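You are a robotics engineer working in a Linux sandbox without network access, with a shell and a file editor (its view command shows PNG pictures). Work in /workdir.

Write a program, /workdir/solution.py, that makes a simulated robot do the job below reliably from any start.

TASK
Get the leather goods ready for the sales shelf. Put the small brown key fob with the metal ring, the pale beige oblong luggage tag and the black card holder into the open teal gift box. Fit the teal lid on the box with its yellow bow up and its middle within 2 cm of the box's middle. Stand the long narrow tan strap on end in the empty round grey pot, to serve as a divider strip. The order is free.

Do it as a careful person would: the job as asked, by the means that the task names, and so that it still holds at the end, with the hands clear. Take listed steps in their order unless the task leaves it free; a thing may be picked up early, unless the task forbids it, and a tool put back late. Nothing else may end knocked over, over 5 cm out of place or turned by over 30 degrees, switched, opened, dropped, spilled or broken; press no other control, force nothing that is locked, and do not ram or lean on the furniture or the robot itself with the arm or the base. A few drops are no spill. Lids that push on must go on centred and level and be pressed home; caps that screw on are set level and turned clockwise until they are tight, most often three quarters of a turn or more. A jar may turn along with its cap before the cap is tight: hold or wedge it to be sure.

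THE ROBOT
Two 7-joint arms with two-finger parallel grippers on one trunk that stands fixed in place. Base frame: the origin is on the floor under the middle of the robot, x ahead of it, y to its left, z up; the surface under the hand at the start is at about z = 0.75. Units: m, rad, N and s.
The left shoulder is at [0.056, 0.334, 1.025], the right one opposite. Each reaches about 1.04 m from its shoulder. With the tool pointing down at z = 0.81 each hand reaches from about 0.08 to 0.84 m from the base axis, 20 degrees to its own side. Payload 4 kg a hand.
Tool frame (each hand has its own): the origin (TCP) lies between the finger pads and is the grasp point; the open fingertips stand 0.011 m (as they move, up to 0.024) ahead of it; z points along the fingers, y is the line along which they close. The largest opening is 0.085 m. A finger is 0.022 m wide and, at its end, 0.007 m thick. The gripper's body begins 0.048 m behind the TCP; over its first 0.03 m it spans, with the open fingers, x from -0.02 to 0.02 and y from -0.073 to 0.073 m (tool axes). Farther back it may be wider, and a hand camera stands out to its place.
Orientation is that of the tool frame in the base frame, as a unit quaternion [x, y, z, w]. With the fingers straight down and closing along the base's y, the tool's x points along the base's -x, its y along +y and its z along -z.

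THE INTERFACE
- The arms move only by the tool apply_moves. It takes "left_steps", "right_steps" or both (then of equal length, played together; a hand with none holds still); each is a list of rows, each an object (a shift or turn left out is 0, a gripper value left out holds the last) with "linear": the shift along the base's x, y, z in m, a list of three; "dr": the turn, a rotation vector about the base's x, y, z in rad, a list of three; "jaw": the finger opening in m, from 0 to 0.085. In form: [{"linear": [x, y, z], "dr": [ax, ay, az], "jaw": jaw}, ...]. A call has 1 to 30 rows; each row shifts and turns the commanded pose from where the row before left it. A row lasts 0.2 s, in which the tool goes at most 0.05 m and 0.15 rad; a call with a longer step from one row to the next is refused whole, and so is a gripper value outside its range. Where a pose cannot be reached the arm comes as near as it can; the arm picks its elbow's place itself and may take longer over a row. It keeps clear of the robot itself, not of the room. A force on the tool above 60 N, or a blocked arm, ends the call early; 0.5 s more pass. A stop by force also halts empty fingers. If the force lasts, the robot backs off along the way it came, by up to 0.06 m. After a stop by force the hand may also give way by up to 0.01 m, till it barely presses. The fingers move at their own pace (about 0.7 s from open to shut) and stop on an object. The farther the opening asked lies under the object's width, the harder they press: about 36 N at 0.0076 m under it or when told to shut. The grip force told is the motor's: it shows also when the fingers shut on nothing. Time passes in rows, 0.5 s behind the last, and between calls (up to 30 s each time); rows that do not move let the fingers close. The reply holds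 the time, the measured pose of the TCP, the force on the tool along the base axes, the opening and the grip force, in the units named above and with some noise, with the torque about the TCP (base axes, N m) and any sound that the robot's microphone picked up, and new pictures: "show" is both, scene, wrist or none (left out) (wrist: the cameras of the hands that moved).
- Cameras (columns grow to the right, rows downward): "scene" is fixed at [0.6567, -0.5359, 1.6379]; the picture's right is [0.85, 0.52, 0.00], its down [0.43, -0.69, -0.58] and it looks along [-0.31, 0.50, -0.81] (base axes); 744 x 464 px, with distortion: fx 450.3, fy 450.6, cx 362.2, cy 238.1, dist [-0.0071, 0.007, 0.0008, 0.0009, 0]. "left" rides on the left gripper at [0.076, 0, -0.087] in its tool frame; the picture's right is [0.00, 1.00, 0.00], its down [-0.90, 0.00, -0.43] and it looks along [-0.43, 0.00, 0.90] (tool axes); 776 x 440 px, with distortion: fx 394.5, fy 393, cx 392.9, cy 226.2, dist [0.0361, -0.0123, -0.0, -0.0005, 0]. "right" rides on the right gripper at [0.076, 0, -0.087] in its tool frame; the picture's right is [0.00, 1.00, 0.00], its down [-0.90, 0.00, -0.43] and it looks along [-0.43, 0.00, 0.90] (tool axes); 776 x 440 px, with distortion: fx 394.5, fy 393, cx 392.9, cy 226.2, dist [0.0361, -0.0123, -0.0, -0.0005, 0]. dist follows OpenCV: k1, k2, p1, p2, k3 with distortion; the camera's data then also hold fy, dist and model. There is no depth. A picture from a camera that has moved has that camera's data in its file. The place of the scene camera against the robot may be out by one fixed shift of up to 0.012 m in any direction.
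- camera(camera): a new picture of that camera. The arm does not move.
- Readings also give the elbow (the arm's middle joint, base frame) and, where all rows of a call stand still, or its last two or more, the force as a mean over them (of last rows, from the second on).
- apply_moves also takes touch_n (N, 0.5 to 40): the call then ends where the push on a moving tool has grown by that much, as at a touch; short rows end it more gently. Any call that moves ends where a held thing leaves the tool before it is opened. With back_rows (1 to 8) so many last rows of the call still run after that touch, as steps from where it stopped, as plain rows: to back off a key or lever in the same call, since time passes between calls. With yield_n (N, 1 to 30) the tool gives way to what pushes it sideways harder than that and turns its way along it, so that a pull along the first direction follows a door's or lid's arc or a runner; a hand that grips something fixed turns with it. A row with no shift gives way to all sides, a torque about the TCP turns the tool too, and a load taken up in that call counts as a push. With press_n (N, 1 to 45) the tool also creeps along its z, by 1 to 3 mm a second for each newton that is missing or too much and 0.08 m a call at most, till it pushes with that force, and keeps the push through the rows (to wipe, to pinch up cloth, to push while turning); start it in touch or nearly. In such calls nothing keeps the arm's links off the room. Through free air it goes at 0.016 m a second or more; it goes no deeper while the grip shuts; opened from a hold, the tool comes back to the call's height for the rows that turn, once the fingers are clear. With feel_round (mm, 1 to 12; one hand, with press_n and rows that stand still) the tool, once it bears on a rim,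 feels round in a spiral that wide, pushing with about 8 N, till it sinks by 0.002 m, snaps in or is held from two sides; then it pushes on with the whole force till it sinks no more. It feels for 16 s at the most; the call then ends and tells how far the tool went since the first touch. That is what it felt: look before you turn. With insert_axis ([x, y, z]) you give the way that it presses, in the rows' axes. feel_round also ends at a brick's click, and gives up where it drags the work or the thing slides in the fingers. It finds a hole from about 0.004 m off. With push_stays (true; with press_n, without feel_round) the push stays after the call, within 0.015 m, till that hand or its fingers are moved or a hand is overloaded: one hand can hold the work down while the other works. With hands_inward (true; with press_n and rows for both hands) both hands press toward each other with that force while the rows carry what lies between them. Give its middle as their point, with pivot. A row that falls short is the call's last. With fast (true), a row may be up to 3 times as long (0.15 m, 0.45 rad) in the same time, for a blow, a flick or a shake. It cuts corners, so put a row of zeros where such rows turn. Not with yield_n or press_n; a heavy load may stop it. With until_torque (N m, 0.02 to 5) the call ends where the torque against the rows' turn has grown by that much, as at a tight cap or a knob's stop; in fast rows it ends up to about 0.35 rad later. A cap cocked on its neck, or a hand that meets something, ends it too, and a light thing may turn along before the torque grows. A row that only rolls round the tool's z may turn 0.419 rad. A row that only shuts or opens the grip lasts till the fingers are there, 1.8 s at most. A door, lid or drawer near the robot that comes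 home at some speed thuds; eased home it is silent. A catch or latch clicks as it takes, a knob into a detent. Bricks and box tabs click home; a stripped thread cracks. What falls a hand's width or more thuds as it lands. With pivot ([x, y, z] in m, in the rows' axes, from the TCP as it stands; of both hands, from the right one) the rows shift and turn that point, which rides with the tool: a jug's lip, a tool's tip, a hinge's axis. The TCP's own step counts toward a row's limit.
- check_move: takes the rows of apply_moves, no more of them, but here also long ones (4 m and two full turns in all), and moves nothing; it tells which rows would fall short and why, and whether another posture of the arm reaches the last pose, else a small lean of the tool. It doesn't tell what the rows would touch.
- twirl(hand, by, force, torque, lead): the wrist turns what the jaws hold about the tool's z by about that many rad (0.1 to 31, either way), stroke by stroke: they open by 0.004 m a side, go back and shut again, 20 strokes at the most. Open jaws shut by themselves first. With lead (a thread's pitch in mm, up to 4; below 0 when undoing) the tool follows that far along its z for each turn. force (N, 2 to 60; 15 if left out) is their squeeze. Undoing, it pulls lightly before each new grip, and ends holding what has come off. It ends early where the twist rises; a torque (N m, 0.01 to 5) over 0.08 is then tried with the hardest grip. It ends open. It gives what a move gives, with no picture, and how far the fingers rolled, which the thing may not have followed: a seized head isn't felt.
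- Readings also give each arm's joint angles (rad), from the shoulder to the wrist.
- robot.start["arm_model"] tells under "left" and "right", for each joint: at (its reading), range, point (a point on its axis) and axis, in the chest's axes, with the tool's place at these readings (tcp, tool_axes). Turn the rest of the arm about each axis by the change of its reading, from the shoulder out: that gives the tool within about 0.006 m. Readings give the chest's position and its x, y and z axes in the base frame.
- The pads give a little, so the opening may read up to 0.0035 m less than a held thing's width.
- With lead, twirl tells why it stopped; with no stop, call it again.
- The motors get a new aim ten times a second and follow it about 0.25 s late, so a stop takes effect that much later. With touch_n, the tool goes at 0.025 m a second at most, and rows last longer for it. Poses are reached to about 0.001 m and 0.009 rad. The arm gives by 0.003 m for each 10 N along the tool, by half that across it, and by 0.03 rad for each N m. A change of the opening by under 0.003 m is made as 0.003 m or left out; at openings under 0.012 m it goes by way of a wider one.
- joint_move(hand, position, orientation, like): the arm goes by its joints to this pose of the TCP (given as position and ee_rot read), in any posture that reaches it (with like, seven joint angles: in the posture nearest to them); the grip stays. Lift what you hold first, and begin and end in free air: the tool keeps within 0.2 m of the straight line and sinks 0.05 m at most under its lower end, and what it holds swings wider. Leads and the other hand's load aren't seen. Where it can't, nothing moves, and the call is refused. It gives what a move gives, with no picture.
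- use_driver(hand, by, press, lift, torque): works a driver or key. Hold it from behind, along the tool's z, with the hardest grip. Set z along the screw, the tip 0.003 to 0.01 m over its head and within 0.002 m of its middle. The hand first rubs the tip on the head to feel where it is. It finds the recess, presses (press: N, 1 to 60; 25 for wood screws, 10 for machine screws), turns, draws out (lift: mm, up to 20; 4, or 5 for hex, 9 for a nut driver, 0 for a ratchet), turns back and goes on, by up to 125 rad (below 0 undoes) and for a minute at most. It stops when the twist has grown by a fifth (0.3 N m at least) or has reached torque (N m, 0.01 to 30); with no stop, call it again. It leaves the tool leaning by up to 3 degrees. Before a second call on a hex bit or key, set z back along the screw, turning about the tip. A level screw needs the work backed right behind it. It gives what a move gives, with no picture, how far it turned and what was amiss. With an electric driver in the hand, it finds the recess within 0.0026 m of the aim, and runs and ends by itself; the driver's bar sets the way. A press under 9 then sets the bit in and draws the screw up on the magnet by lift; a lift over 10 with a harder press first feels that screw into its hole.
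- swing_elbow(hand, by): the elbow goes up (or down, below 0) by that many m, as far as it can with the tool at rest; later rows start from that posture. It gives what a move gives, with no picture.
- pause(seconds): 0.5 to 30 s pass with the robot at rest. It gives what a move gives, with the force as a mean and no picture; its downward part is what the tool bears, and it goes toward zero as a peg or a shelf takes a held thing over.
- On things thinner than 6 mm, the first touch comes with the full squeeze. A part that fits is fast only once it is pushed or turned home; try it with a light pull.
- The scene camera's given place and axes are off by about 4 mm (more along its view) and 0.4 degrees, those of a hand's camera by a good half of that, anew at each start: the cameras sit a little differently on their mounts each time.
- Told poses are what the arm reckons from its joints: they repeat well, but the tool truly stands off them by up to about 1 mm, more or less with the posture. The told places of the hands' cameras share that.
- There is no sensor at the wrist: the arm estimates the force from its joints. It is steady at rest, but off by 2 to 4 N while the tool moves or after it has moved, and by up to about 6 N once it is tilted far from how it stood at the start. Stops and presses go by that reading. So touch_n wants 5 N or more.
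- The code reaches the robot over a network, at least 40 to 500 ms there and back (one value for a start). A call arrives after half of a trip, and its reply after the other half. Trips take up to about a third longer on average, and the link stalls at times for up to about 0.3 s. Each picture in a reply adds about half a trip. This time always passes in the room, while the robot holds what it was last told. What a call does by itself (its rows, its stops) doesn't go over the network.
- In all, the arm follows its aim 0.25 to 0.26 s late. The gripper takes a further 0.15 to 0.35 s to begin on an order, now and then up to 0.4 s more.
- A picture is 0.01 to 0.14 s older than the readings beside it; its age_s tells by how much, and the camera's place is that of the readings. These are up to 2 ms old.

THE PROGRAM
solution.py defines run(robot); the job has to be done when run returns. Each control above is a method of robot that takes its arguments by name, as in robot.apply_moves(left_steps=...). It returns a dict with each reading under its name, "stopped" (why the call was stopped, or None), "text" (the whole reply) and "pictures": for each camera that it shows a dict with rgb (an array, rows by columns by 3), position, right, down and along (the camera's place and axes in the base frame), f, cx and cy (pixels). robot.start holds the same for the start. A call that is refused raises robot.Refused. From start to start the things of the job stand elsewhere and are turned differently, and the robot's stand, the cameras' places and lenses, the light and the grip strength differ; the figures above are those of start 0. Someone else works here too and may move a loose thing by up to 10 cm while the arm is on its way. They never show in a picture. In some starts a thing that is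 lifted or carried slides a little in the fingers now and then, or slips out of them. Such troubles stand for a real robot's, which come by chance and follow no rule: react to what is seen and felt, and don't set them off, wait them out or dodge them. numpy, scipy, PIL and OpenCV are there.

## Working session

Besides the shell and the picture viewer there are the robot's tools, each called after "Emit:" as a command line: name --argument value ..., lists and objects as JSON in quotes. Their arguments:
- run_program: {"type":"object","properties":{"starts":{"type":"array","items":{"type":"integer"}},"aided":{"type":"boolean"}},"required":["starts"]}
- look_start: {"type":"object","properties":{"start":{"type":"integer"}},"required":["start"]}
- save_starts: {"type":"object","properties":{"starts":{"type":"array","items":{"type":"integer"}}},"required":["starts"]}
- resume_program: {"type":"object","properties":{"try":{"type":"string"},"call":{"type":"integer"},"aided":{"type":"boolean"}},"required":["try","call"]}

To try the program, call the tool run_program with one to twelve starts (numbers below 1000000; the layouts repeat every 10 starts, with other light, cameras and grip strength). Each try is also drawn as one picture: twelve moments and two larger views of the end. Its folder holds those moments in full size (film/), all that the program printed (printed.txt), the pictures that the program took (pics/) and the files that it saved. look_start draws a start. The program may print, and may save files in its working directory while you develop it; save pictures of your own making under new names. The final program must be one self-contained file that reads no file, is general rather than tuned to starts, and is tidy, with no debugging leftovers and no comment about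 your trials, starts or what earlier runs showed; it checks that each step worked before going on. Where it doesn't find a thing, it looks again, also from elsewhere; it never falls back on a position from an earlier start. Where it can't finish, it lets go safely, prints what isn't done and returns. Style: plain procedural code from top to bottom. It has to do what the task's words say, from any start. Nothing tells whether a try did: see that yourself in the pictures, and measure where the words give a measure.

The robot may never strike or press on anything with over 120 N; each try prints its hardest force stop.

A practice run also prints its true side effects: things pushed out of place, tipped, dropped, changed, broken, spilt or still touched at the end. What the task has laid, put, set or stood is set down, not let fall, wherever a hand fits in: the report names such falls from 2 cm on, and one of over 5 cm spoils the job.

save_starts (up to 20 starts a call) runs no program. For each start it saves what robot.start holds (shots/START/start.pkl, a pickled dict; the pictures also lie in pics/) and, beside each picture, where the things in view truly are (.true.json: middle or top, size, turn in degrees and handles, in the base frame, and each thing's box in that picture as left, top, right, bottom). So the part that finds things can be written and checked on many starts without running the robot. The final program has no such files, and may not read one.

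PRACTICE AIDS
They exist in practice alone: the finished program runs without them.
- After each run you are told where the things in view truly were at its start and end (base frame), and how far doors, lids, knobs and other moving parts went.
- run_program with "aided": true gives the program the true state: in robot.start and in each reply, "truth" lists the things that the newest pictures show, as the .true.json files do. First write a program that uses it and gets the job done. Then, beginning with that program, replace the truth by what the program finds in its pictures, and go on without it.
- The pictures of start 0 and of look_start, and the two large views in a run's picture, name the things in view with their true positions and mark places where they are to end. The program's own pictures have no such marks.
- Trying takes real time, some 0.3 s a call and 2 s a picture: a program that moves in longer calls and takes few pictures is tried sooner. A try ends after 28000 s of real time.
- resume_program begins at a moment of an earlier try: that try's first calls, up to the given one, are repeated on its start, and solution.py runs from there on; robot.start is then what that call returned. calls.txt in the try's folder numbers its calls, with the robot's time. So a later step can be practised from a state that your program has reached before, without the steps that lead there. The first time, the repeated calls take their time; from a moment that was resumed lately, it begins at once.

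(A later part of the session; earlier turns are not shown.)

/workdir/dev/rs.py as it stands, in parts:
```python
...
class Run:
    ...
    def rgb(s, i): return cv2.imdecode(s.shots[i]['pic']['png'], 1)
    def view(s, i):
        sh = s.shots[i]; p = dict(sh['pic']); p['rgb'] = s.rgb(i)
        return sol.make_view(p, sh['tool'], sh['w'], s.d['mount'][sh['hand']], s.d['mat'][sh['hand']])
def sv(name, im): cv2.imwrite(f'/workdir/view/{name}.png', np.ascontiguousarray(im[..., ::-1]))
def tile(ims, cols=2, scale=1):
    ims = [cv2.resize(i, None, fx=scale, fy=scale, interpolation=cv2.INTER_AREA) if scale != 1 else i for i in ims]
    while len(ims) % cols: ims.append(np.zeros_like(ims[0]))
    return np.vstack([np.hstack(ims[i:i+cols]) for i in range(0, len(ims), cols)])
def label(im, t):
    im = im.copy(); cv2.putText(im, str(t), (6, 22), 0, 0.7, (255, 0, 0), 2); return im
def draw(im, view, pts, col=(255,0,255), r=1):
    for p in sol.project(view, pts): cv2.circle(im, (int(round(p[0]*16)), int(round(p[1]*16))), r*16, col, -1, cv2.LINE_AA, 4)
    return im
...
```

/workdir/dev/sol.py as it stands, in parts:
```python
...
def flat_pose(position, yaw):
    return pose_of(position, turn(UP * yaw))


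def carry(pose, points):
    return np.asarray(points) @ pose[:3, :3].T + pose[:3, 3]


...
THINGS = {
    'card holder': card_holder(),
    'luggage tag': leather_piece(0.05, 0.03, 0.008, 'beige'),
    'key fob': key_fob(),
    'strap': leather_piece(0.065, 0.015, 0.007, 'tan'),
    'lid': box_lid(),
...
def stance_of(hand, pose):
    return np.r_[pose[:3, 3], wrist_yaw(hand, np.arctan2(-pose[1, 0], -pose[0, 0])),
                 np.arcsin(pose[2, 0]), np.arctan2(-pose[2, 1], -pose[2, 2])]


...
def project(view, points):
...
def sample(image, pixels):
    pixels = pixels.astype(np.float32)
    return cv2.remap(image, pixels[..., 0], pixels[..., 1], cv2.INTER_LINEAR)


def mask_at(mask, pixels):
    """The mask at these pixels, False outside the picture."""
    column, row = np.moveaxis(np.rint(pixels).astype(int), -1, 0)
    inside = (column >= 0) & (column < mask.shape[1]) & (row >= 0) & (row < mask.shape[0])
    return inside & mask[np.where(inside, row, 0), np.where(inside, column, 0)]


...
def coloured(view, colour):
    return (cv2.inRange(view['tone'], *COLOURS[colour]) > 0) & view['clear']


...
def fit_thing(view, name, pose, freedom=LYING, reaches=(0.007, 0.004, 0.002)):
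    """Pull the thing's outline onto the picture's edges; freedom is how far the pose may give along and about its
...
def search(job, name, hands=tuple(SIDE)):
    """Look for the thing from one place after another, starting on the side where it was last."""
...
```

View /workdir/view/s.png

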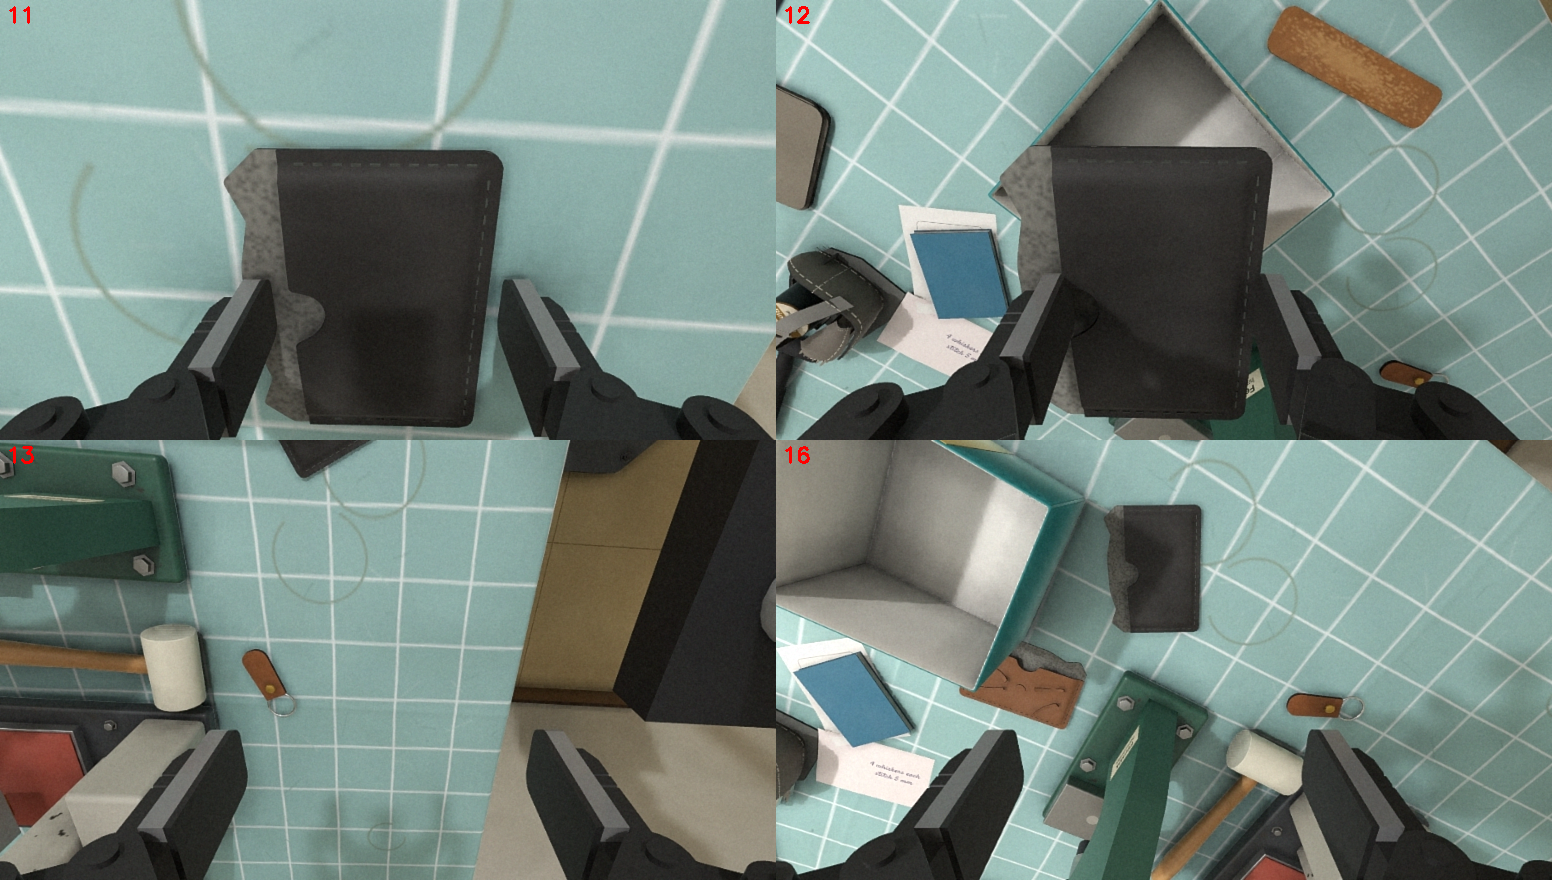

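```bash
cd /workdir && cut -c1-200 runs/012_start5/log.txt | sed -n 140,560p | grep -v "sight \(box\|lid\|pot\) (None" | awk 'NR<130'
```

```text
  161     shot 29 left [0.46 0.3 1.12 1.571 0 0] w 0.0851
  161     sight card holder (P(0.4941 0.2425 0.7500|-149.6 0.0 -0.0) 0.9899)
  161    < search -> True
  161   < take -> None
  161  < pack -> False
  161  > pack  luggage tag
  161   > take  luggage tag
  161    = choose_grasp  right luggage tag -> None
  168    shot 30 right [0.4525 -0.3765 0.99 0 0 0] w 0.0851
  168    sight lid (P(0.4331 -0.2191 0.7500|26.5 0.0 -0.0) 0.5)
  168    sight pot (P(0.5377 -0.3667 0.7500|-0.3 0.0 0.0) 0.928)
  168    sight luggage tag (P(0.4522 -0.3771 0.7500|115.5 -0.0 0.0) 0.9609)
  168    = choose_grasp  right luggage tag -> None
  168    > make_room  right luggage tag
  180     = move  right [0.4522 -0.3771 0.7692 0 0 0] -> False stopped in row 9 (right hand): t [0.4522 -0.3771 0.777 0 0 0]
  180     = lower  right [0.4522 -0.3771 0.7772 -0 0 0] 0.008 -> -0.0002363
  185    < make_room -> None
  185   < take -> None
  185  < pack -> False
  185  > pack  luggage tag
  185   > take  luggage tag
  185    = choose_grasp  right luggage tag -> [0.4324 -0.3666 0.7676 -1.125 -0.2 -0]
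  188    shot 31 right [0.4337 -0.3694 0.99 -1.125 0 0] w 0.0851 TRUE luggage tag [0.436, -0.37, 0.751] y-154 t0
  188    sight pot (P(0.5378 -0.3674 0.7500|-13.3 -0.0 0.0) 0.8333)
  188    sight luggage tag (P(0.4363 -0.3697 0.7500|115.6 0.0 0.0) 1)
  188    = choose_grasp  right luggage tag -> [0.435 -0.3669 0.7676 -1.125 -0.2 -0]
  200    = move  right [0.435 -0.3669 0.7616 -1.125 -0.2 0] -> False stopped in row 9 (right hand): t [0.435 -0.3669 0.7676 -1.125 -0.2 0]
  200    = lower  right [0.435 -0.3669 0.7676 -1.125 -0.2 -0] 0.006 -> -1.57e-05
  201    shot 32 right [0.435 -0.3669 0.7676 -1.125 -0.2 0] w 0.0724
  201    fit luggage tag (P(0.4360 -0.3687 0.7500|115.6 0.0 -0.0) 0.7209 1)
  206   < take -> (right P(0.0021 0.0000 0.0211|-0.1 11.6 -179.9))
  211   shot 33 right [0.5394 0.1001 0.96 -0.7864 0 0] w 0.0596 TRUE luggage tag [0.54, 0.1, 0.939] y-135 t11
  211   fit luggage tag (P(0.5394 0.1016 0.9382|134.7 -10.9 0.1) 0.9688 0.75)
  211   = in_fingers  luggage tag P(0.0021 0.0000 0.0211|-0.1 11.6 -179.9) -> P(0.0015 -0.0001 0.0208|-0.1 11.1 -179.8)
  211   fit box (P(0.5404 0.1007 0.7500|90.1 -0.0 0.0) 0.9655 0.6625)
  220   = move  right [0.5404 0.1007 0.7776 -0.7843 0 0] -> False stopped in row 14 (right hand):  [0.5404 0.1007 0.7813 -0.7843 0 0]
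  220   = lower  right [0.5404 0.1007 0.7916 -0.7843 0 0] 0.014 -> -0.01027
  220   = holds  right luggage tag -> False
  220   > put_back  right
  225   < put_back -> None
  225  < pack -> False
  225  > pack  luggage tag
  225   > take  luggage tag
  225    = choose_grasp  right luggage tag -> [0.435 -0.3669 0.7676 -1.125 -0.2 -0]
  229    shot 34 right [0.4363 -0.3697 0.99 -1.125 0 0] w 0.0851 TRUE luggage tag [0.541, 0.101, 0.755] y-136 t0
  229    sight pot (P(0.5380 -0.3672 0.7500|12.9 -0.0 0.0) 0.875)
  229    sight luggage tag (None 0)
  229    > search  luggage tag
  232     = move  right [0.38 -0.05 1.15 -0 0 0] 0.085 -> False short [0.3815 -0.049 1.145 -0.006 -0 0.004]
  233     shot 35 right [0.3815 -0.049 1.145 -0.006 -0 0.004] w 0.0851
  233     sight luggage tag (P(0.5396 0.1039 0.7500|133.4 0.0 -0.0) 0.4616)
  233    < search -> True
  233   < take -> None
  233  < pack -> False
  233  > pack  luggage tag
  233   > take  luggage tag
  233    = choose_grasp  left luggage tag -> None
  240    shot 36 left [0.5396 0.1039 0.99 0 0 0] w 0.0851
  240    sight box (P(0.5402 0.0995 0.7500|-0.1 0.0 -0.0) 0.8485)
  240    sight luggage tag (P(0.5417 0.1001 0.7500|133.8 0.0 -0.0) 0.8203)
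  240    = choose_grasp  left luggage tag -> None
  240    > make_room  left luggage tag
  240    < make_room -> None
  240   < take -> None
  240  < pack -> False
  240  > pack  luggage tag
  240   > take  luggage tag
  240    = choose_grasp  left luggage tag -> None
  243    shot 37 left [0.5417 0.1001 0.99 0 0 0] w 0.0851
  243    sight box (P(0.5400 0.0991 0.7500|0.0 0.0 -0.0) 0.8778)
  243    sight luggage tag (P(0.5414 0.0996 0.7500|133.9 0.0 -0.0) 0.8125)
  243    = choose_grasp  left luggage tag -> None
  243    > make_room  left luggage tag
  243    < make_room -> None
  243   < take -> None
  243  < pack -> False
  243  > pack  luggage tag
  243   > take  luggage tag
  243    = choose_grasp  left luggage tag -> None
  245    shot 38 left [0.5414 0.0996 0.99 0 0 0] w 0.0851
  245    sight box (P(0.5400 0.0996 0.7500|0.0 0.0 -0.0) 0.894)
  245    sight luggage tag (P(0.5415 0.1000 0.7500|133.9 0.0 -0.0) 0.7891)
  245    = choose_grasp  left luggage tag -> None
  245    > make_room  left luggage tag
  245    < make_room -> None
  245   < take -> None
  245  < pack -> False
  245  > pack  luggage tag
  245   > take  luggage tag
  245    = choose_grasp  left luggage tag -> None
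  248    shot 39 left [0.5415 0.1 0.99 0 0 0] w 0.0851
  248    sight box (P(0.5400 0.0995 0.7500|-0.0 0.0 -0.0) 0.8371)
  248    sight luggage tag (P(0.5414 0.1001 0.7500|133.9 0.0 -0.0) 0.8203)
  248    = choose_grasp  left luggage tag -> None
  248    > make_room  left luggage tag
  248    < make_room -> None
  248   < take -> None
  248  < pack -> False
  248  > pack  luggage tag
  248   > take  luggage tag
  248    = choose_grasp  left luggage tag -> None
  251    shot 40 left [0.5414 0.1001 0.99 0 0 0] w 0.0851
  251    sight box (P(0.5398 0.0994 0.7500|90.1 0.0 0.0) 0.8826)
  251    sight luggage tag (P(0.5413 0.0999 0.7500|133.8 0.0 -0.0) 0.8125)
  251    = choose_grasp  left luggage tag -> None
  251    > make_room  left luggage tag
  251    < make_room -> None
  251   < take -> None
  251  < pack -> False
  251  > pack  key fob
  251   > take  key fob
  251    = choose_grasp  left key fob -> [0.5332 0.4267 0.7731 2 0 0]
  257    shot 41 left [0.5332 0.4267 0.99 2 0 0] w 0.0851
  257    sight key fob (P(0.5330 0.4276 0.7500|114.1 0.0 -0.0) 0.8781)
  257    = choose_grasp  left key fob -> [0.533 0.4276 0.7731 1.992 0 0]
  267    = move  left [0.533 0.4276 0.7671 1.992 0 0] -> False stopped in row 9 (left hand): th [0.533 0.4276 0.7738 1.992 0 0]
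  267    = lower  left [0.533 0.4276 0.7731 1.992 0 0] 0.006 -> 0.0006752
  268    shot 42 left [0.533 0.4276 0.7738 1.992 0 0] w 0.0363
  268    fit key fob (P(0.5334 0.4271 0.7500|114.7 0.0 -0.0) 0.8597 1)
  274   < take -> (left P(-0.0023 0.0000 0.0249|179.4 0.0 179.7))
  277   shot 43 left [0.5398 0.0994 0.96 0.7865 0 0] w 0.0224 TRUE key fob [0.551, 0.107, 0.939] y-134 t2
  277   fit key fob (P(0.5422 0.0972 0.9358|48.1 0.3 0.2) 0.8485 0.3696)
  277   = in_fingers  key fob P(-0.0023 0.0000 0.0249|179.4 0.0 179.7) -> P(0.0003 0.0006 0.0244|177.1 -0.3 180.0)
  277   fit box (P(0.5403 0.0993 0.7500|90.0 0.0 0.0) 0.8788 0.775)
  286   = move  left [0.5403 0.0993 0.7738 0.7848 0 0] -> False stopped in row 13 (left hand): t [0.5403 0.0993 0.7819 0.7848 0 0]
  286   = lower  left [0.5403 0.0993 0.7878 0.7848 0 0] 0.014 -> -0.005856
  291   shot 44 left [0.5403 0.0993 0.96 0.7848 0 0] w 0.0293 TRUE key fob [0.551, 0.107, 0.76] y-134 t0
  291   sight box (P(0.5403 0.0992 0.7500|90.0 0.0 0.0) 0.6878)
  291  < pack -> True
```

```bash
cd /workdir && cut -c1-200 runs/012_start2/log.txt | grep -n "> stand_strap\|> close_box" | head -3; cut -c1-200 runs/012_start2/log.txt | awk '/> close_box/{f=1} f' | grep -v "sight \(box\|lid\|pot\) (None" | head -32;  cut -c1-200 runs/012_start2/log.txt | awk '/> stand_strap/{f=1} f' | grep -v "sight \(box\|lid\|pot\) (None" | head -50
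```

```text
237:  568  > close_box 
260:  625  > close_box 
313:  743  > stand_strap 
  568  > close_box 
  568   > take  lid
  568    = choose_grasp  right lid -> [0.6121 -0.141 0.8016 0.1357 0 0]
  579    shot 42 right [0.6121 -0.141 0.99 0.1357 0 0] w 0.0851 TRUE key fob [0.39, 0.344, 0.753] y-170 t0
  579    sight lid (P(0.6123 -0.1408 0.7500|-0.7 0.0 0.0) 0.9931)
  579    = choose_grasp  right lid -> [0.6123 -0.1408 0.8016 0.1383 0 0]
  591    = move  right [0.6123 -0.1408 0.7956 0.1383 0 0] -> False stopped in row 10 (right hand):  [0.6123 -0.1408 0.801 0.1383 0 0]
  591    = lower  right [0.6123 -0.1408 0.8016 0.1383 0 0] 0.006 -> -0.0006417
  593    shot 43 right [0.6123 -0.1408 0.801 0.1383 0 0] w 0.0395
  593    fit lid (P(0.6126 -0.1405 0.7500|-0.7 0.0 0.0) 0.9076 0.6528)
  600   < take -> (right P(0.0016 0.0000 0.0534|-171.4 0.3 -179.9))
  602   = move  right [0.604 0.1029 0.9904 0.1486 0.0061 0.0016] None -> False short [0.6059 0.0791 0.986 0.1442 0.0021 0.0019]
  604   shot 44 right [0.6059 0.0791 0.986 0.1442 0.0021 0.0019] w 0.0179 TRUE lid [0.603, 0.079, 0.959] y-180 t0
  604   fit lid (P(0.6038 0.0794 0.9334|0.2 -0.2 -1.4) 1 0.6528)
  604   = in_fingers  lid P(0.0016 0.0000 0.0534|-171.4 0.3 -179.9) -> P(0.0020 0.0008 0.0529|-172.0 0.3 178.8)
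  604   fit box (P(0.5903 0.1005 0.7500|89.9 -0.0 0.0) 0.8333 0.275)
  615   = move  right [0.5928 0.098 0.8679 0.1388 0.0021 -0.0223] -> False stopped in row 19 (right hand):  [0.5928 0.098 0.874 0.1388 0.0021 -0.0223]
  625   shot 45 right [0.5903 0.1005 0.99 0.1388 0 0] w 0.0847 TRUE lid [0.59, 0.099, 0.847] y-180 t0
  625   = lid_is_on  right -> False
  625  < close_box -> False
  625  > close_box 
  625   > take  lid
  625    = choose_grasp  right lid -> [0.6123 -0.1408 0.8016 0.1383 0 0]
  630    shot 46 right [0.6123 -0.1408 0.99 0.1383 0 0] w 0.0847
  630    > search  lid
  634     shot 47 right [0.38 -0.05 1.15 0 0 0] w 0.0847
  638     shot 48 right [0.56 -0.02 1.1 0 0 0] w 0.0847
  646     shot 49 right [0.52 -0.02 1.1 -3.142 0 0] w 0.0847
  651     shot 50 right [0.46 -0.3 1.12 -1.571 0 0] w 0.0847
  656     shot 51 right [0.38 -0.33 1.15 0 0 0] w 0.0847
  662     shot 52 left [0.38 0.05 1.15 0 0 0] w 0.0851
  666     shot 53 left [0.56 0.02 1.1 0 0 0] w 0.0851
  743  > stand_strap 
  743   > take  strap
  743    = choose_grasp  right strap -> [0.411 0.0841 0.7742 -1.742 -0.26 -0]
  749    shot 67 right [0.4015 0.0293 0.99 -1.742 0 0] w 0.0847
  749    sight strap (P(0.4024 0.0277 0.7500|79.8 -0.0 0.0) 1)
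  749    = choose_grasp  right strap -> [0.4122 0.0825 0.7742 -1.749 -0.26 -0]
  762    = move  right [0.4122 0.0825 0.7682 -1.749 -0.26 0] -> False stopped in row 10 (right hand):  [0.4122 0.0825 0.7737 -1.749 -0.26 0]
  762    = lower  right [0.4122 0.0825 0.7742 -1.749 -0.26 -0] 0.006 -> -0.0004673
  763    shot 68 right [0.4122 0.0825 0.7737 -1.749 -0.26 0] w 0.0441
  763    fit strap (P(0.4031 0.0307 0.7500|79.9 -0.0 0.0) 0.9919 0.9394)
  770   < take -> (right P(-0.0454 0.0000 0.0383|0.1 14.8 -180.0))
  775   shot 69 right [0.4557 -0.4158 1.03 -1.6 0 0] w 0.0289 TRUE strap [0.454, -0.464, 0.992] y-2 t15
  775   fit strap (P(0.4547 -0.4694 0.9915|87.4 -8.9 0.5) 0.7481 0.5833)
  775   = in_fingers  strap P(-0.0454 0.0000 0.0383|0.1 14.8 -180.0) -> None
  775   > put_back  right
  795    = move  right [0.4122 0.0825 0.7708 -1.749 -0.26 0] -> False stopped in row 9 (right hand): t [0.4122 0.0825 0.7756 -1.749 -0.26 0]
  795    = lower  right [0.4122 0.0825 0.7748 -1.749 -0.26 0] 0.004 -> 0.0007868
  800   < put_back -> None
  800  < stand_strap -> False
  800  > stand_strap 
  800   > take  strap
  800    = choose_grasp  right strap -> [0.4122 0.0825 0.7742 -1.749 -0.26 -0]
  804    shot 70 right [0.4024 0.0277 0.99 -1.749 0 0] w 0.0847 TRUE strap [0.402, 0.027, 0.751] y-11 t0
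  804    sight strap (P(0.4022 0.0274 0.7500|78.8 -0.0 0.0) 1)
  804    = choose_grasp  right strap -> [0.4131 0.082 0.7742 -1.767 -0.26 -0]
  816    = move  right [0.4131 0.082 0.7682 -1.767 -0.26 0] -> False stopped in row 9 (right hand): t [0.4131 0.082 0.7738 -1.767 -0.26 0]
  816    = lower  right [0.4131 0.082 0.7742 -1.767 -0.26 -0] 0.006 -> -0.0003673
  817    shot 71 right [0.4131 0.082 0.7738 -1.767 -0.26 0] w 0.0441
  817    fit strap (P(0.4030 0.0300 0.7500|78.8 -0.0 0.0) 0.9839 0.9394)
  825   < take -> (right P(-0.0455 0.0000 0.0386|-0.2 14.8 -180.0))
  831   shot 72 right [0.4557 -0.4158 1.03 -1.6 0 0] w 0.0289 TRUE strap [0.456, -0.464, 0.992] y-2 t15
  831   fit strap (P(0.4565 -0.4689 0.9923|87.5 -8.7 0.5) 0.8533 0.5682)
  831   = in_fingers  strap P(-0.0455 0.0000 0.0386|-0.2 14.8 -180.0) -> None
  831   > put_back  right
  850    = move  right [0.4131 0.082 0.7709 -1.767 -0.26 0] -> False stopped in row 8 (right hand): t [0.4131 0.082 0.7753 -1.767 -0.26 0]
  850    = lower  right [0.4131 0.082 0.7749 -1.767 -0.26 0] 0.004 -> 0.0003868
  854   < put_back -> None
  854  < stand_strap -> False
  854  > stand_strap 
  854   > take  strap
  854    = choose_grasp  right strap -> [0.4131 0.082 0.7742 -1.767 -0.26 -0]
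  858    shot 73 right [0.4022 0.0274 0.99 -1.767 0 0] w 0.0847 TRUE strap [0.403, 0.026, 0.751] y-12 t0
  858    sight strap (P(0.4037 0.0268 0.7500|78.0 -0.0 0.0) 1)
  858    = choose_grasp  right strap -> [0.4153 0.0813 0.7742 -1.78 -0.26 -0]
  870    = move  right [0.4153 0.0813 0.7682 -1.78 -0.26 0] -> False stopped in row 9 (right hand): t [0.4153 0.0813 0.7736 -1.78 -0.26 0]
  870    = lower  right [0.4153 0.0813 0.7742 -1.78 -0.26 -0] 0.006 -> -0.0005673
  871    shot 74 right [0.4153 0.0813 0.7736 -1.78 -0.26 0] w 0.0448
  871    fit strap (P(0.4047 0.0299 0.7500|78.1 -0.0 0.0) 0.9919 0.9394)
  878   < take -> (right P(-0.0448 0.0000 0.0382|-0.2 14.8 180.0))
  884   shot 75 right [0.4557 -0.4158 1.03 -1.6 0 0] w 0.0289 TRUE strap [0.455, -0.464, 0.992] y-2 t15
```

```bash
cd /workdir && cat > dev/t1.py <<'EOF'
from rs import *
def diag(r,i,name,pose,base=None):
    v=r.view(i); th=THINGS[name]
    p,q,vis=fit_thing(v,name,pose)
    out=[]
    for pts,col,want in th['marks']:
        px=project(v,carry(p,pts)); cl=mask_at(v['clear'],px)
        out.append('%s/%s %d/%d med %s'%(col,want,(cl&(mask_at(coloured(v,col),px)==want)).sum(),cl.sum(),np.median(sample(v['tone'],px[None])[0][cl],0).round(2) if cl.any() else ''))
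    print(i,name,p[:3,3],'q %.2f vis %.2f'%(q,vis),out)
    if 'notch' in th:
        a,b=sample(v['tone'],project(v,carry(p,[th['notch'],th['notch']*[1,-1,1]]))); print('  notch',np.median(a[:,2]),np.median(b[:,2]))
    im=r.rgb(i).copy(); draw(im,v,carry(p,th['edge'][:,:3])); return label(im,i)
if __name__=='__main__':
    r=Run('012_start5'); P=flat_pose([.4928,.2399,.75],np.radians(-149.6))
    ims=[diag(r,i,'card holder',P) for i in (16,18,23,26)]
    r=Run('012_start2')
    ims.append(diag(r,45,'lid',flat_pose([.59,.099,.821],0)))
    ims.append(diag(r,69,'strap',r.shots[69]['tool']@np.linalg.inv(r.shots[68]['tool'])@flat_pose([.4024,.0277,.7512],np.radians(79.8))))
    sv('s',tile(ims))
EOF
cd dev && python t1.py
```

```text
16 card holder [0.4939 0.2425 0.75  ] q 0.30 vis 1.00 ['black/True 40/40 med [ 0.23 -0.01 -1.15]', 'black/False 22/22 med [0.   0.01 0.08]', 'grey/True 16/16 med [ 0.2  -0.06 -0.84]']
  notch -0.95975804 -1.0314615
18 card holder [0.4938 0.242  0.75  ] q 0.30 vis 1.00 ['black/True 40/40 med [ 0.22 -0.02 -1.22]', 'black/False 22/22 med [-0.    0.01  0.  ]', 'grey/True 16/16 med [ 0.2  -0.05 -0.9 ]']
  notch -1.0390116 -1.1482646
23 card holder [0.4931 0.2399 0.75  ] q 0.30 vis 1.00 ['black/True 40/40 med [ 0.23 -0.02 -1.26]', 'black/False 22/22 med [-0.    0.01 -0.02]', 'grey/True 16/16 med [ 0.21 -0.05 -0.9 ]']
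  notch -1.0768149 -1.1630707
26 card holder [0.493  0.2398 0.75  ] q 0.30 vis 1.00 ['black/True 40/40 med [ 0.22 -0.03 -1.37]', 'black/False 22/22 med [-0.01  0.01 -0.1 ]', 'grey/True 16/16 med [ 0.21 -0.05 -1.04]']
  notch -1.1411767 -1.2555315
45 lid [0.5905 0.0993 0.821 ] q 1.00 vis 1.00 ['teal/True 36/36 med [-0.51  0.02 -0.38]', 'yellow/True 12/12 med [ 0.37 -0.64 -0.1 ]', 'teal/False 29/29 med [ 0.02 -0.01 -0.1 ]']
69 strap [ 0.4547 -0.4623  0.9941] q 0.73 vis 0.64 ['tan/True 26/28 med [ 0.54 -0.42 -0.32]', 'tan/False 13/13 med [ 0.62 -0.07 -1.19]']
```

View /workdir/view/s.png

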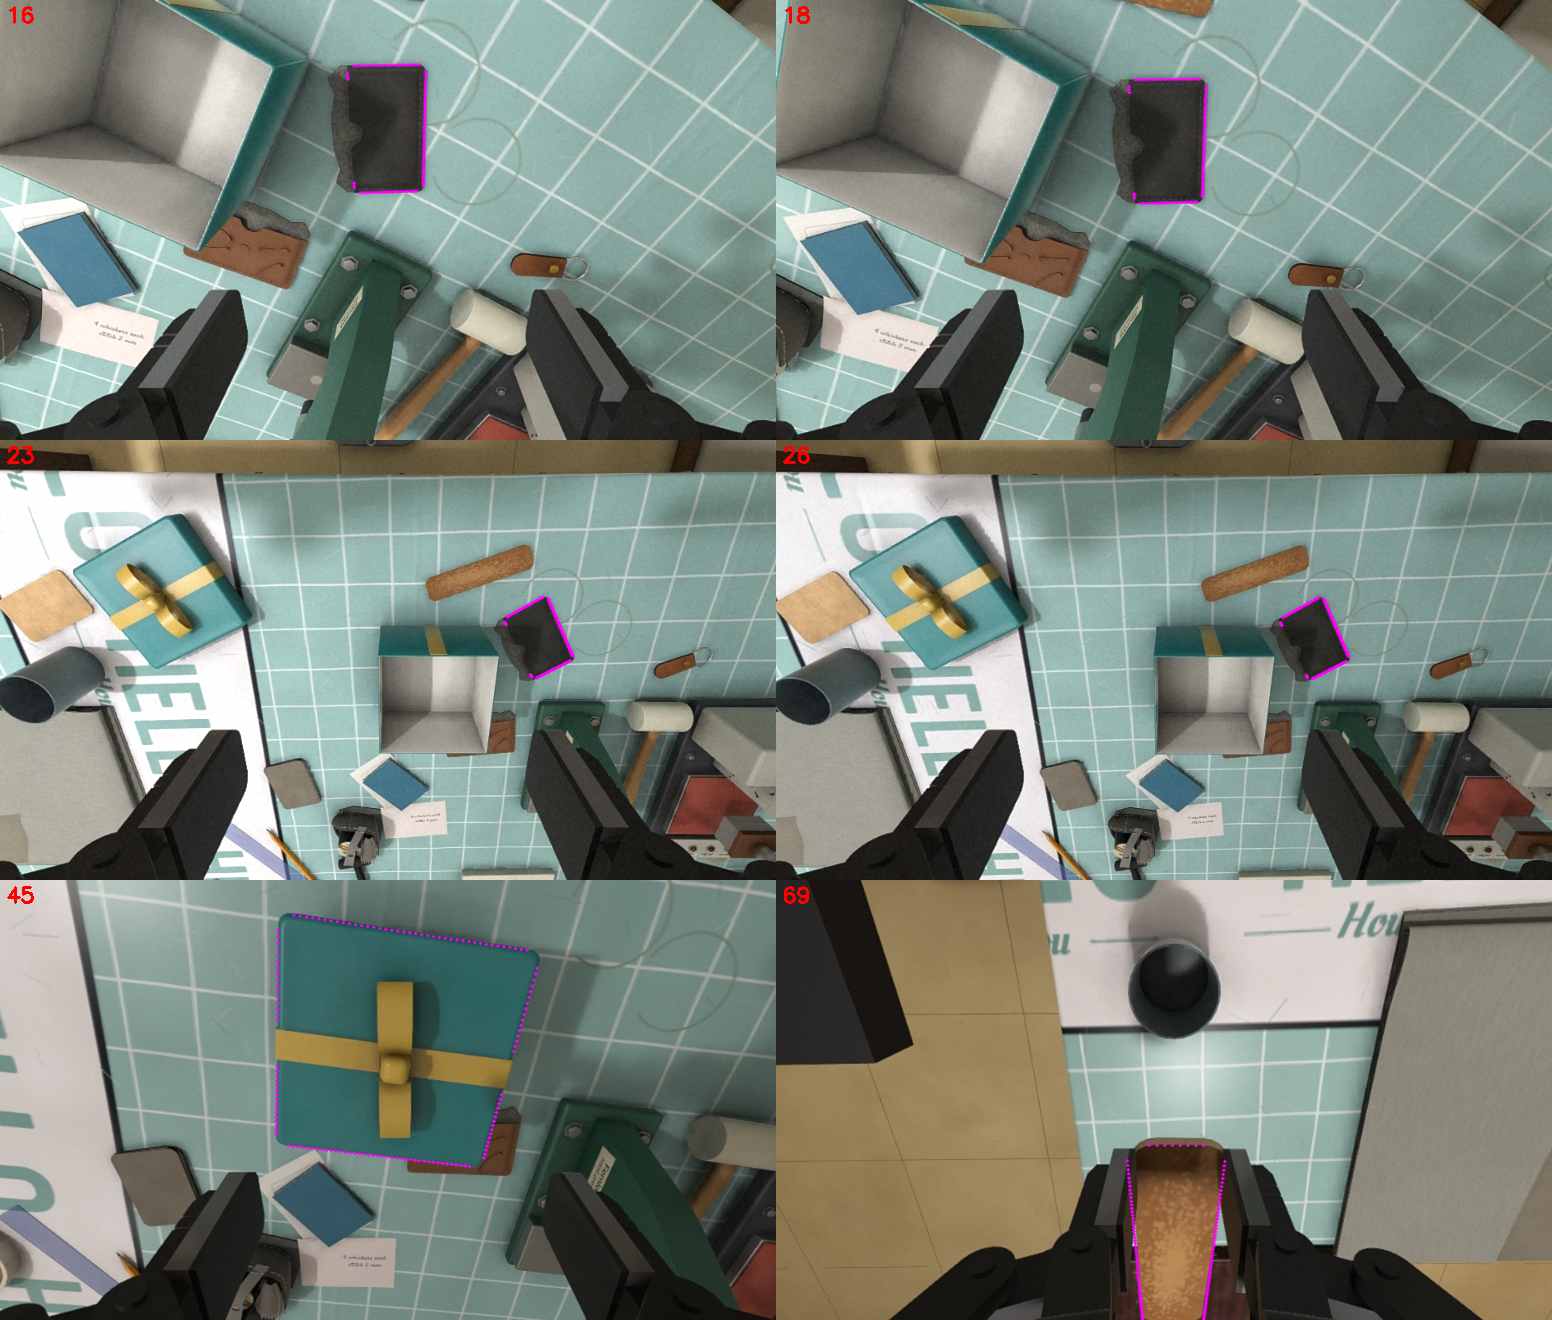

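```bash
cd /workdir/dev && cat > t2.py <<'EOF'
from rs import *
import re
for name in ('012_start5','012_start2'):
    r=Run(name); print(name)
    for l in open(f'../runs/{name}/log.txt'):
        m=re.search(r'shot (\d+) (\w+) \[([^\]]*)\]',l)
        if m and (int(m[1])<48):
            i=int(m[1]); aim=np.array(m[3].split(),float); st=stance_of(m[2],r.shots[i]['tool'])
            d=st-aim; d[3]=(d[3]+np.pi)%(2*np.pi)-np.pi
            if i<20 or i>29: print(i,m[2],'z%.2f'%aim[2],(d*1000).round(1))
EOF
python t2.py | cut -c1-80 | pr -2 -t -w 150
```

```text
012_start5								   012_start2
0 left z1.17 [-0.4 -0.3 -0.2  0.   0.  -2. ]				   0 left z1.17 [-0.1 -0.4 -0.2 -0.   2.   2. ]
1 right z1.17 [-0.4  0.1 -0.7  0.  -2.	-0. ]				   1 right z1.17 [-0.3	0.5 -0.2 -2.   0.  -2. ]
2 left z1.10 [-0.4 -0.4	 1.   0.   0.  -2. ]				   2 left z1.10 [-0.6  0.3  0.5 -0.   2.   2. ]
3 right z1.10 [-0.3 -0.3  0.5 -0.  -2.	-2. ]				   3 right z1.10 [-0.4	0.3  0.3 -2.   0.  -2. ]
4 left z1.10 [ 0.4 -1.5	 0.  -0.4 -4.  -2. ]				   4 left z1.10 [ 0.8 -1.4 -0.8 -0.4  2.  -0. ]
5 right z1.10 [ 0.9  0.9 -0.7  0.4  2.	 4. ]				   5 right z1.10 [ 0.7	1.4  0.1 -3.6 -2.   6. ]
6 left z0.95 [ 0.4 -1.3	 0.1 -2.4  2.	2. ]				   6 left z0.95 [ 0.6 -1.4  0.	 1.6  2.  -0. ]
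7 right z0.95 [0.7 0.8 0.  0.4 2.  4. ]					   7 right z0.95 [ 0.6	0.8  0.2 -3.6 -2.   4. ]
8 left z0.95 [ 1.  -1.1 -0.1  4.  -4.  -2. ]				   8 left z0.95 [ 1.5 -1.3 -0.5	 0.   0.  -0. ]
9 right z0.95 [ 1.6  0.6  0.  -2.  -0.	 2. ]				   9 right z0.95 [ 1.3	0.8  0.2 -2.  -4.  -0. ]
10 left z0.99 [ 1.7 -1.8  0.  -1.   1.5	 1.4]				   10 left z0.99 [ 1.5 -1.6  0.1  2.2  2.9  5.6]
11 left z0.77 [ 2.3 -1.6  0.   0.8  3.8 -4. ]				   11 left z0.77 [ 2.  -2.1  0.1  2.6 -2.1 -0.3]
12 left z0.96 [ 1.5 -1.5 -0.6  1.1 -0.8 -1.8]				   12 left z0.96 [ 0.9 -1.6  0.3  3.1 -4.5 -0.4]
13 left z0.99 [ 0.  -0.5  0.3 -4.8 -4.2	 1.5]				   13 left z0.96 [ 0.8 -1.2 -0.2 -2.7  3.7 -1.5]
14 left z1.15 [ 0.4 -0.9 -0.5  0.  -0.	 4. ]				   14 right z0.99 [ 1.6	 1.5  0.1 -1.2 -1.1  2.6]
15 left z0.99 [ 0.  -0.8 -0.6  0.  -0.	 4. ]				   15 right z0.77 [ 1.	 1.5  0.   5.1 -0.  -0. ]
16 left z0.99 [-0.1 -0.5 -0.3 -5.4 -1.4	 2.4]				   16 right z0.96 [ 2.	 1.  -0.5  2.2 -5.2  2.2]
17 left z1.15 [-0.5 -0.6 -1.1  0.   2.	-4. ]				   17 right z0.96 [ 1.5	 1.5 -0.4 -0.7 -2.6  1.1]
18 left z0.99 [-0.5 -0.2 -0.5 -3.7  1.9 -0.5]				   18 left z0.99 [ 0.4 -2.8 -1.6 -2.4  0.  -0. ]
19 left z1.15 [-0.3 -0.7 -0.9  2.   2.	 4. ]				   19 left z0.77 [ 1.2 -2.5  0.1 -3.4  1.9  6. ]
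30 right z0.99 [ 1.4  1.  -0.5 -2.  -0.	  2. ]				   30 left z0.99 [ 0.4 -2.7  0.	 -3.4 -2.   4. ]
31 right z0.99 [ 1.6  0.7 -0.4 -1.1  1.2  5.5]				   31 left z0.77 [ 1.  -2.6  0.	 -1.4  4.   1.9]
32 right z0.77 [ 1.4  1.1  0.  -0.3  1.1  0. ]				   32 left z0.96 [ 0.4 -2.7 -0.3  0.2  3.4  2.9]
33 right z0.96 [ 1.1  0.5 -0.9 -5.8 -1.8 -0.8]				   33 left z0.99 [ 0.9 -2.6 -0.2 -1.4 -4.   2.1]
34 right z0.99 [ 1.1  0.3 -4.2	0.6 -3.8  2.3]				   34 left z0.77 [ 1.3 -2.3  0.	  4.6  2.1  1.9]
35 right z1.15 [-0.1 -0.8  0.7	0.  -0.	 -2. ]				   35 left z0.96 [ 1.4 -1.5 -0.2  8.4  2.6  1.1]
36 left z0.99 [ 2.2 -2.	  1.3 -0.  -2.	-2. ]				   36 left z0.99 [ 0.8 -2.7  0.2 -1.4  6.1  1.8]
37 left z0.99 [ 1.8 -1.3  1.1 -0.  -2.	-2. ]				   37 left z0.77 [ 0.9 -2.7  0.	 -4.3 -3.9  2.2]
38 left z0.99 [ 1.6 -1.5  1.1 -0.  -2.	-2. ]				   38 left z0.96 [ 0.5 -2.5 -0.2  4.7 -1.1  2.6]
39 left z0.99 [ 2.1 -1.2  1.1 -0.  -2.	-2. ]				   39 left z0.99 [ 1.  -2.5  0.1  1.7  2.4  5.9]
40 left z0.99 [ 1.5 -2.	  1.  -0.  -2.	-2. ]				   40 left z0.77 [ 0.8 -2.2  0.	  0.7  0.2  2. ]
41 left z0.99 [ 2.3 -1.5  0.7  1.1  2.2 -3.4]				   41 left z0.96 [ 0.5 -2.5  0.6  4.7  3.4  2.9]
42 left z0.77 [ 2.7 -1.6  0.  -0.9  1.6 -6.1]				   42 right z0.99 [ 1.9	 0.4  0.2  2.4 -2.1 -1.9]
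43 left z0.96 [ 3.1 -2.5  0.2  3.9  0.3 -4.5]				   43 right z0.80 [ 2.9	 1.1 -0.1 -0.2	4.1  1.7]
44 left z0.96 [ 2.6 -2.	  0.   5.6  0.3 -4.5]				   44 right z0.99 [ 0.1 -0.1  0.3 -0.	0.  -0. ]
45 right z0.99 [ 0.  -1.6  0.6 -0.4  1.3 -2.5]				   45 right z0.99 [-0.7	 0.3 -0.2  5.4 -2.3 -3.8]
46 right z0.80 [ 0.  -1.3  0.	3.9 -2.5 -1.3]				   46 right z0.99 [-0.5	 0.7  0.2  1.8 -2.   0.1]
47 right z0.99 [-0.1 -0.5 -1.1	4.4  2.3 -0.7]				   47 right z1.15 [-0.1	 0.1  0.   6.  -4.  -4. ]
```

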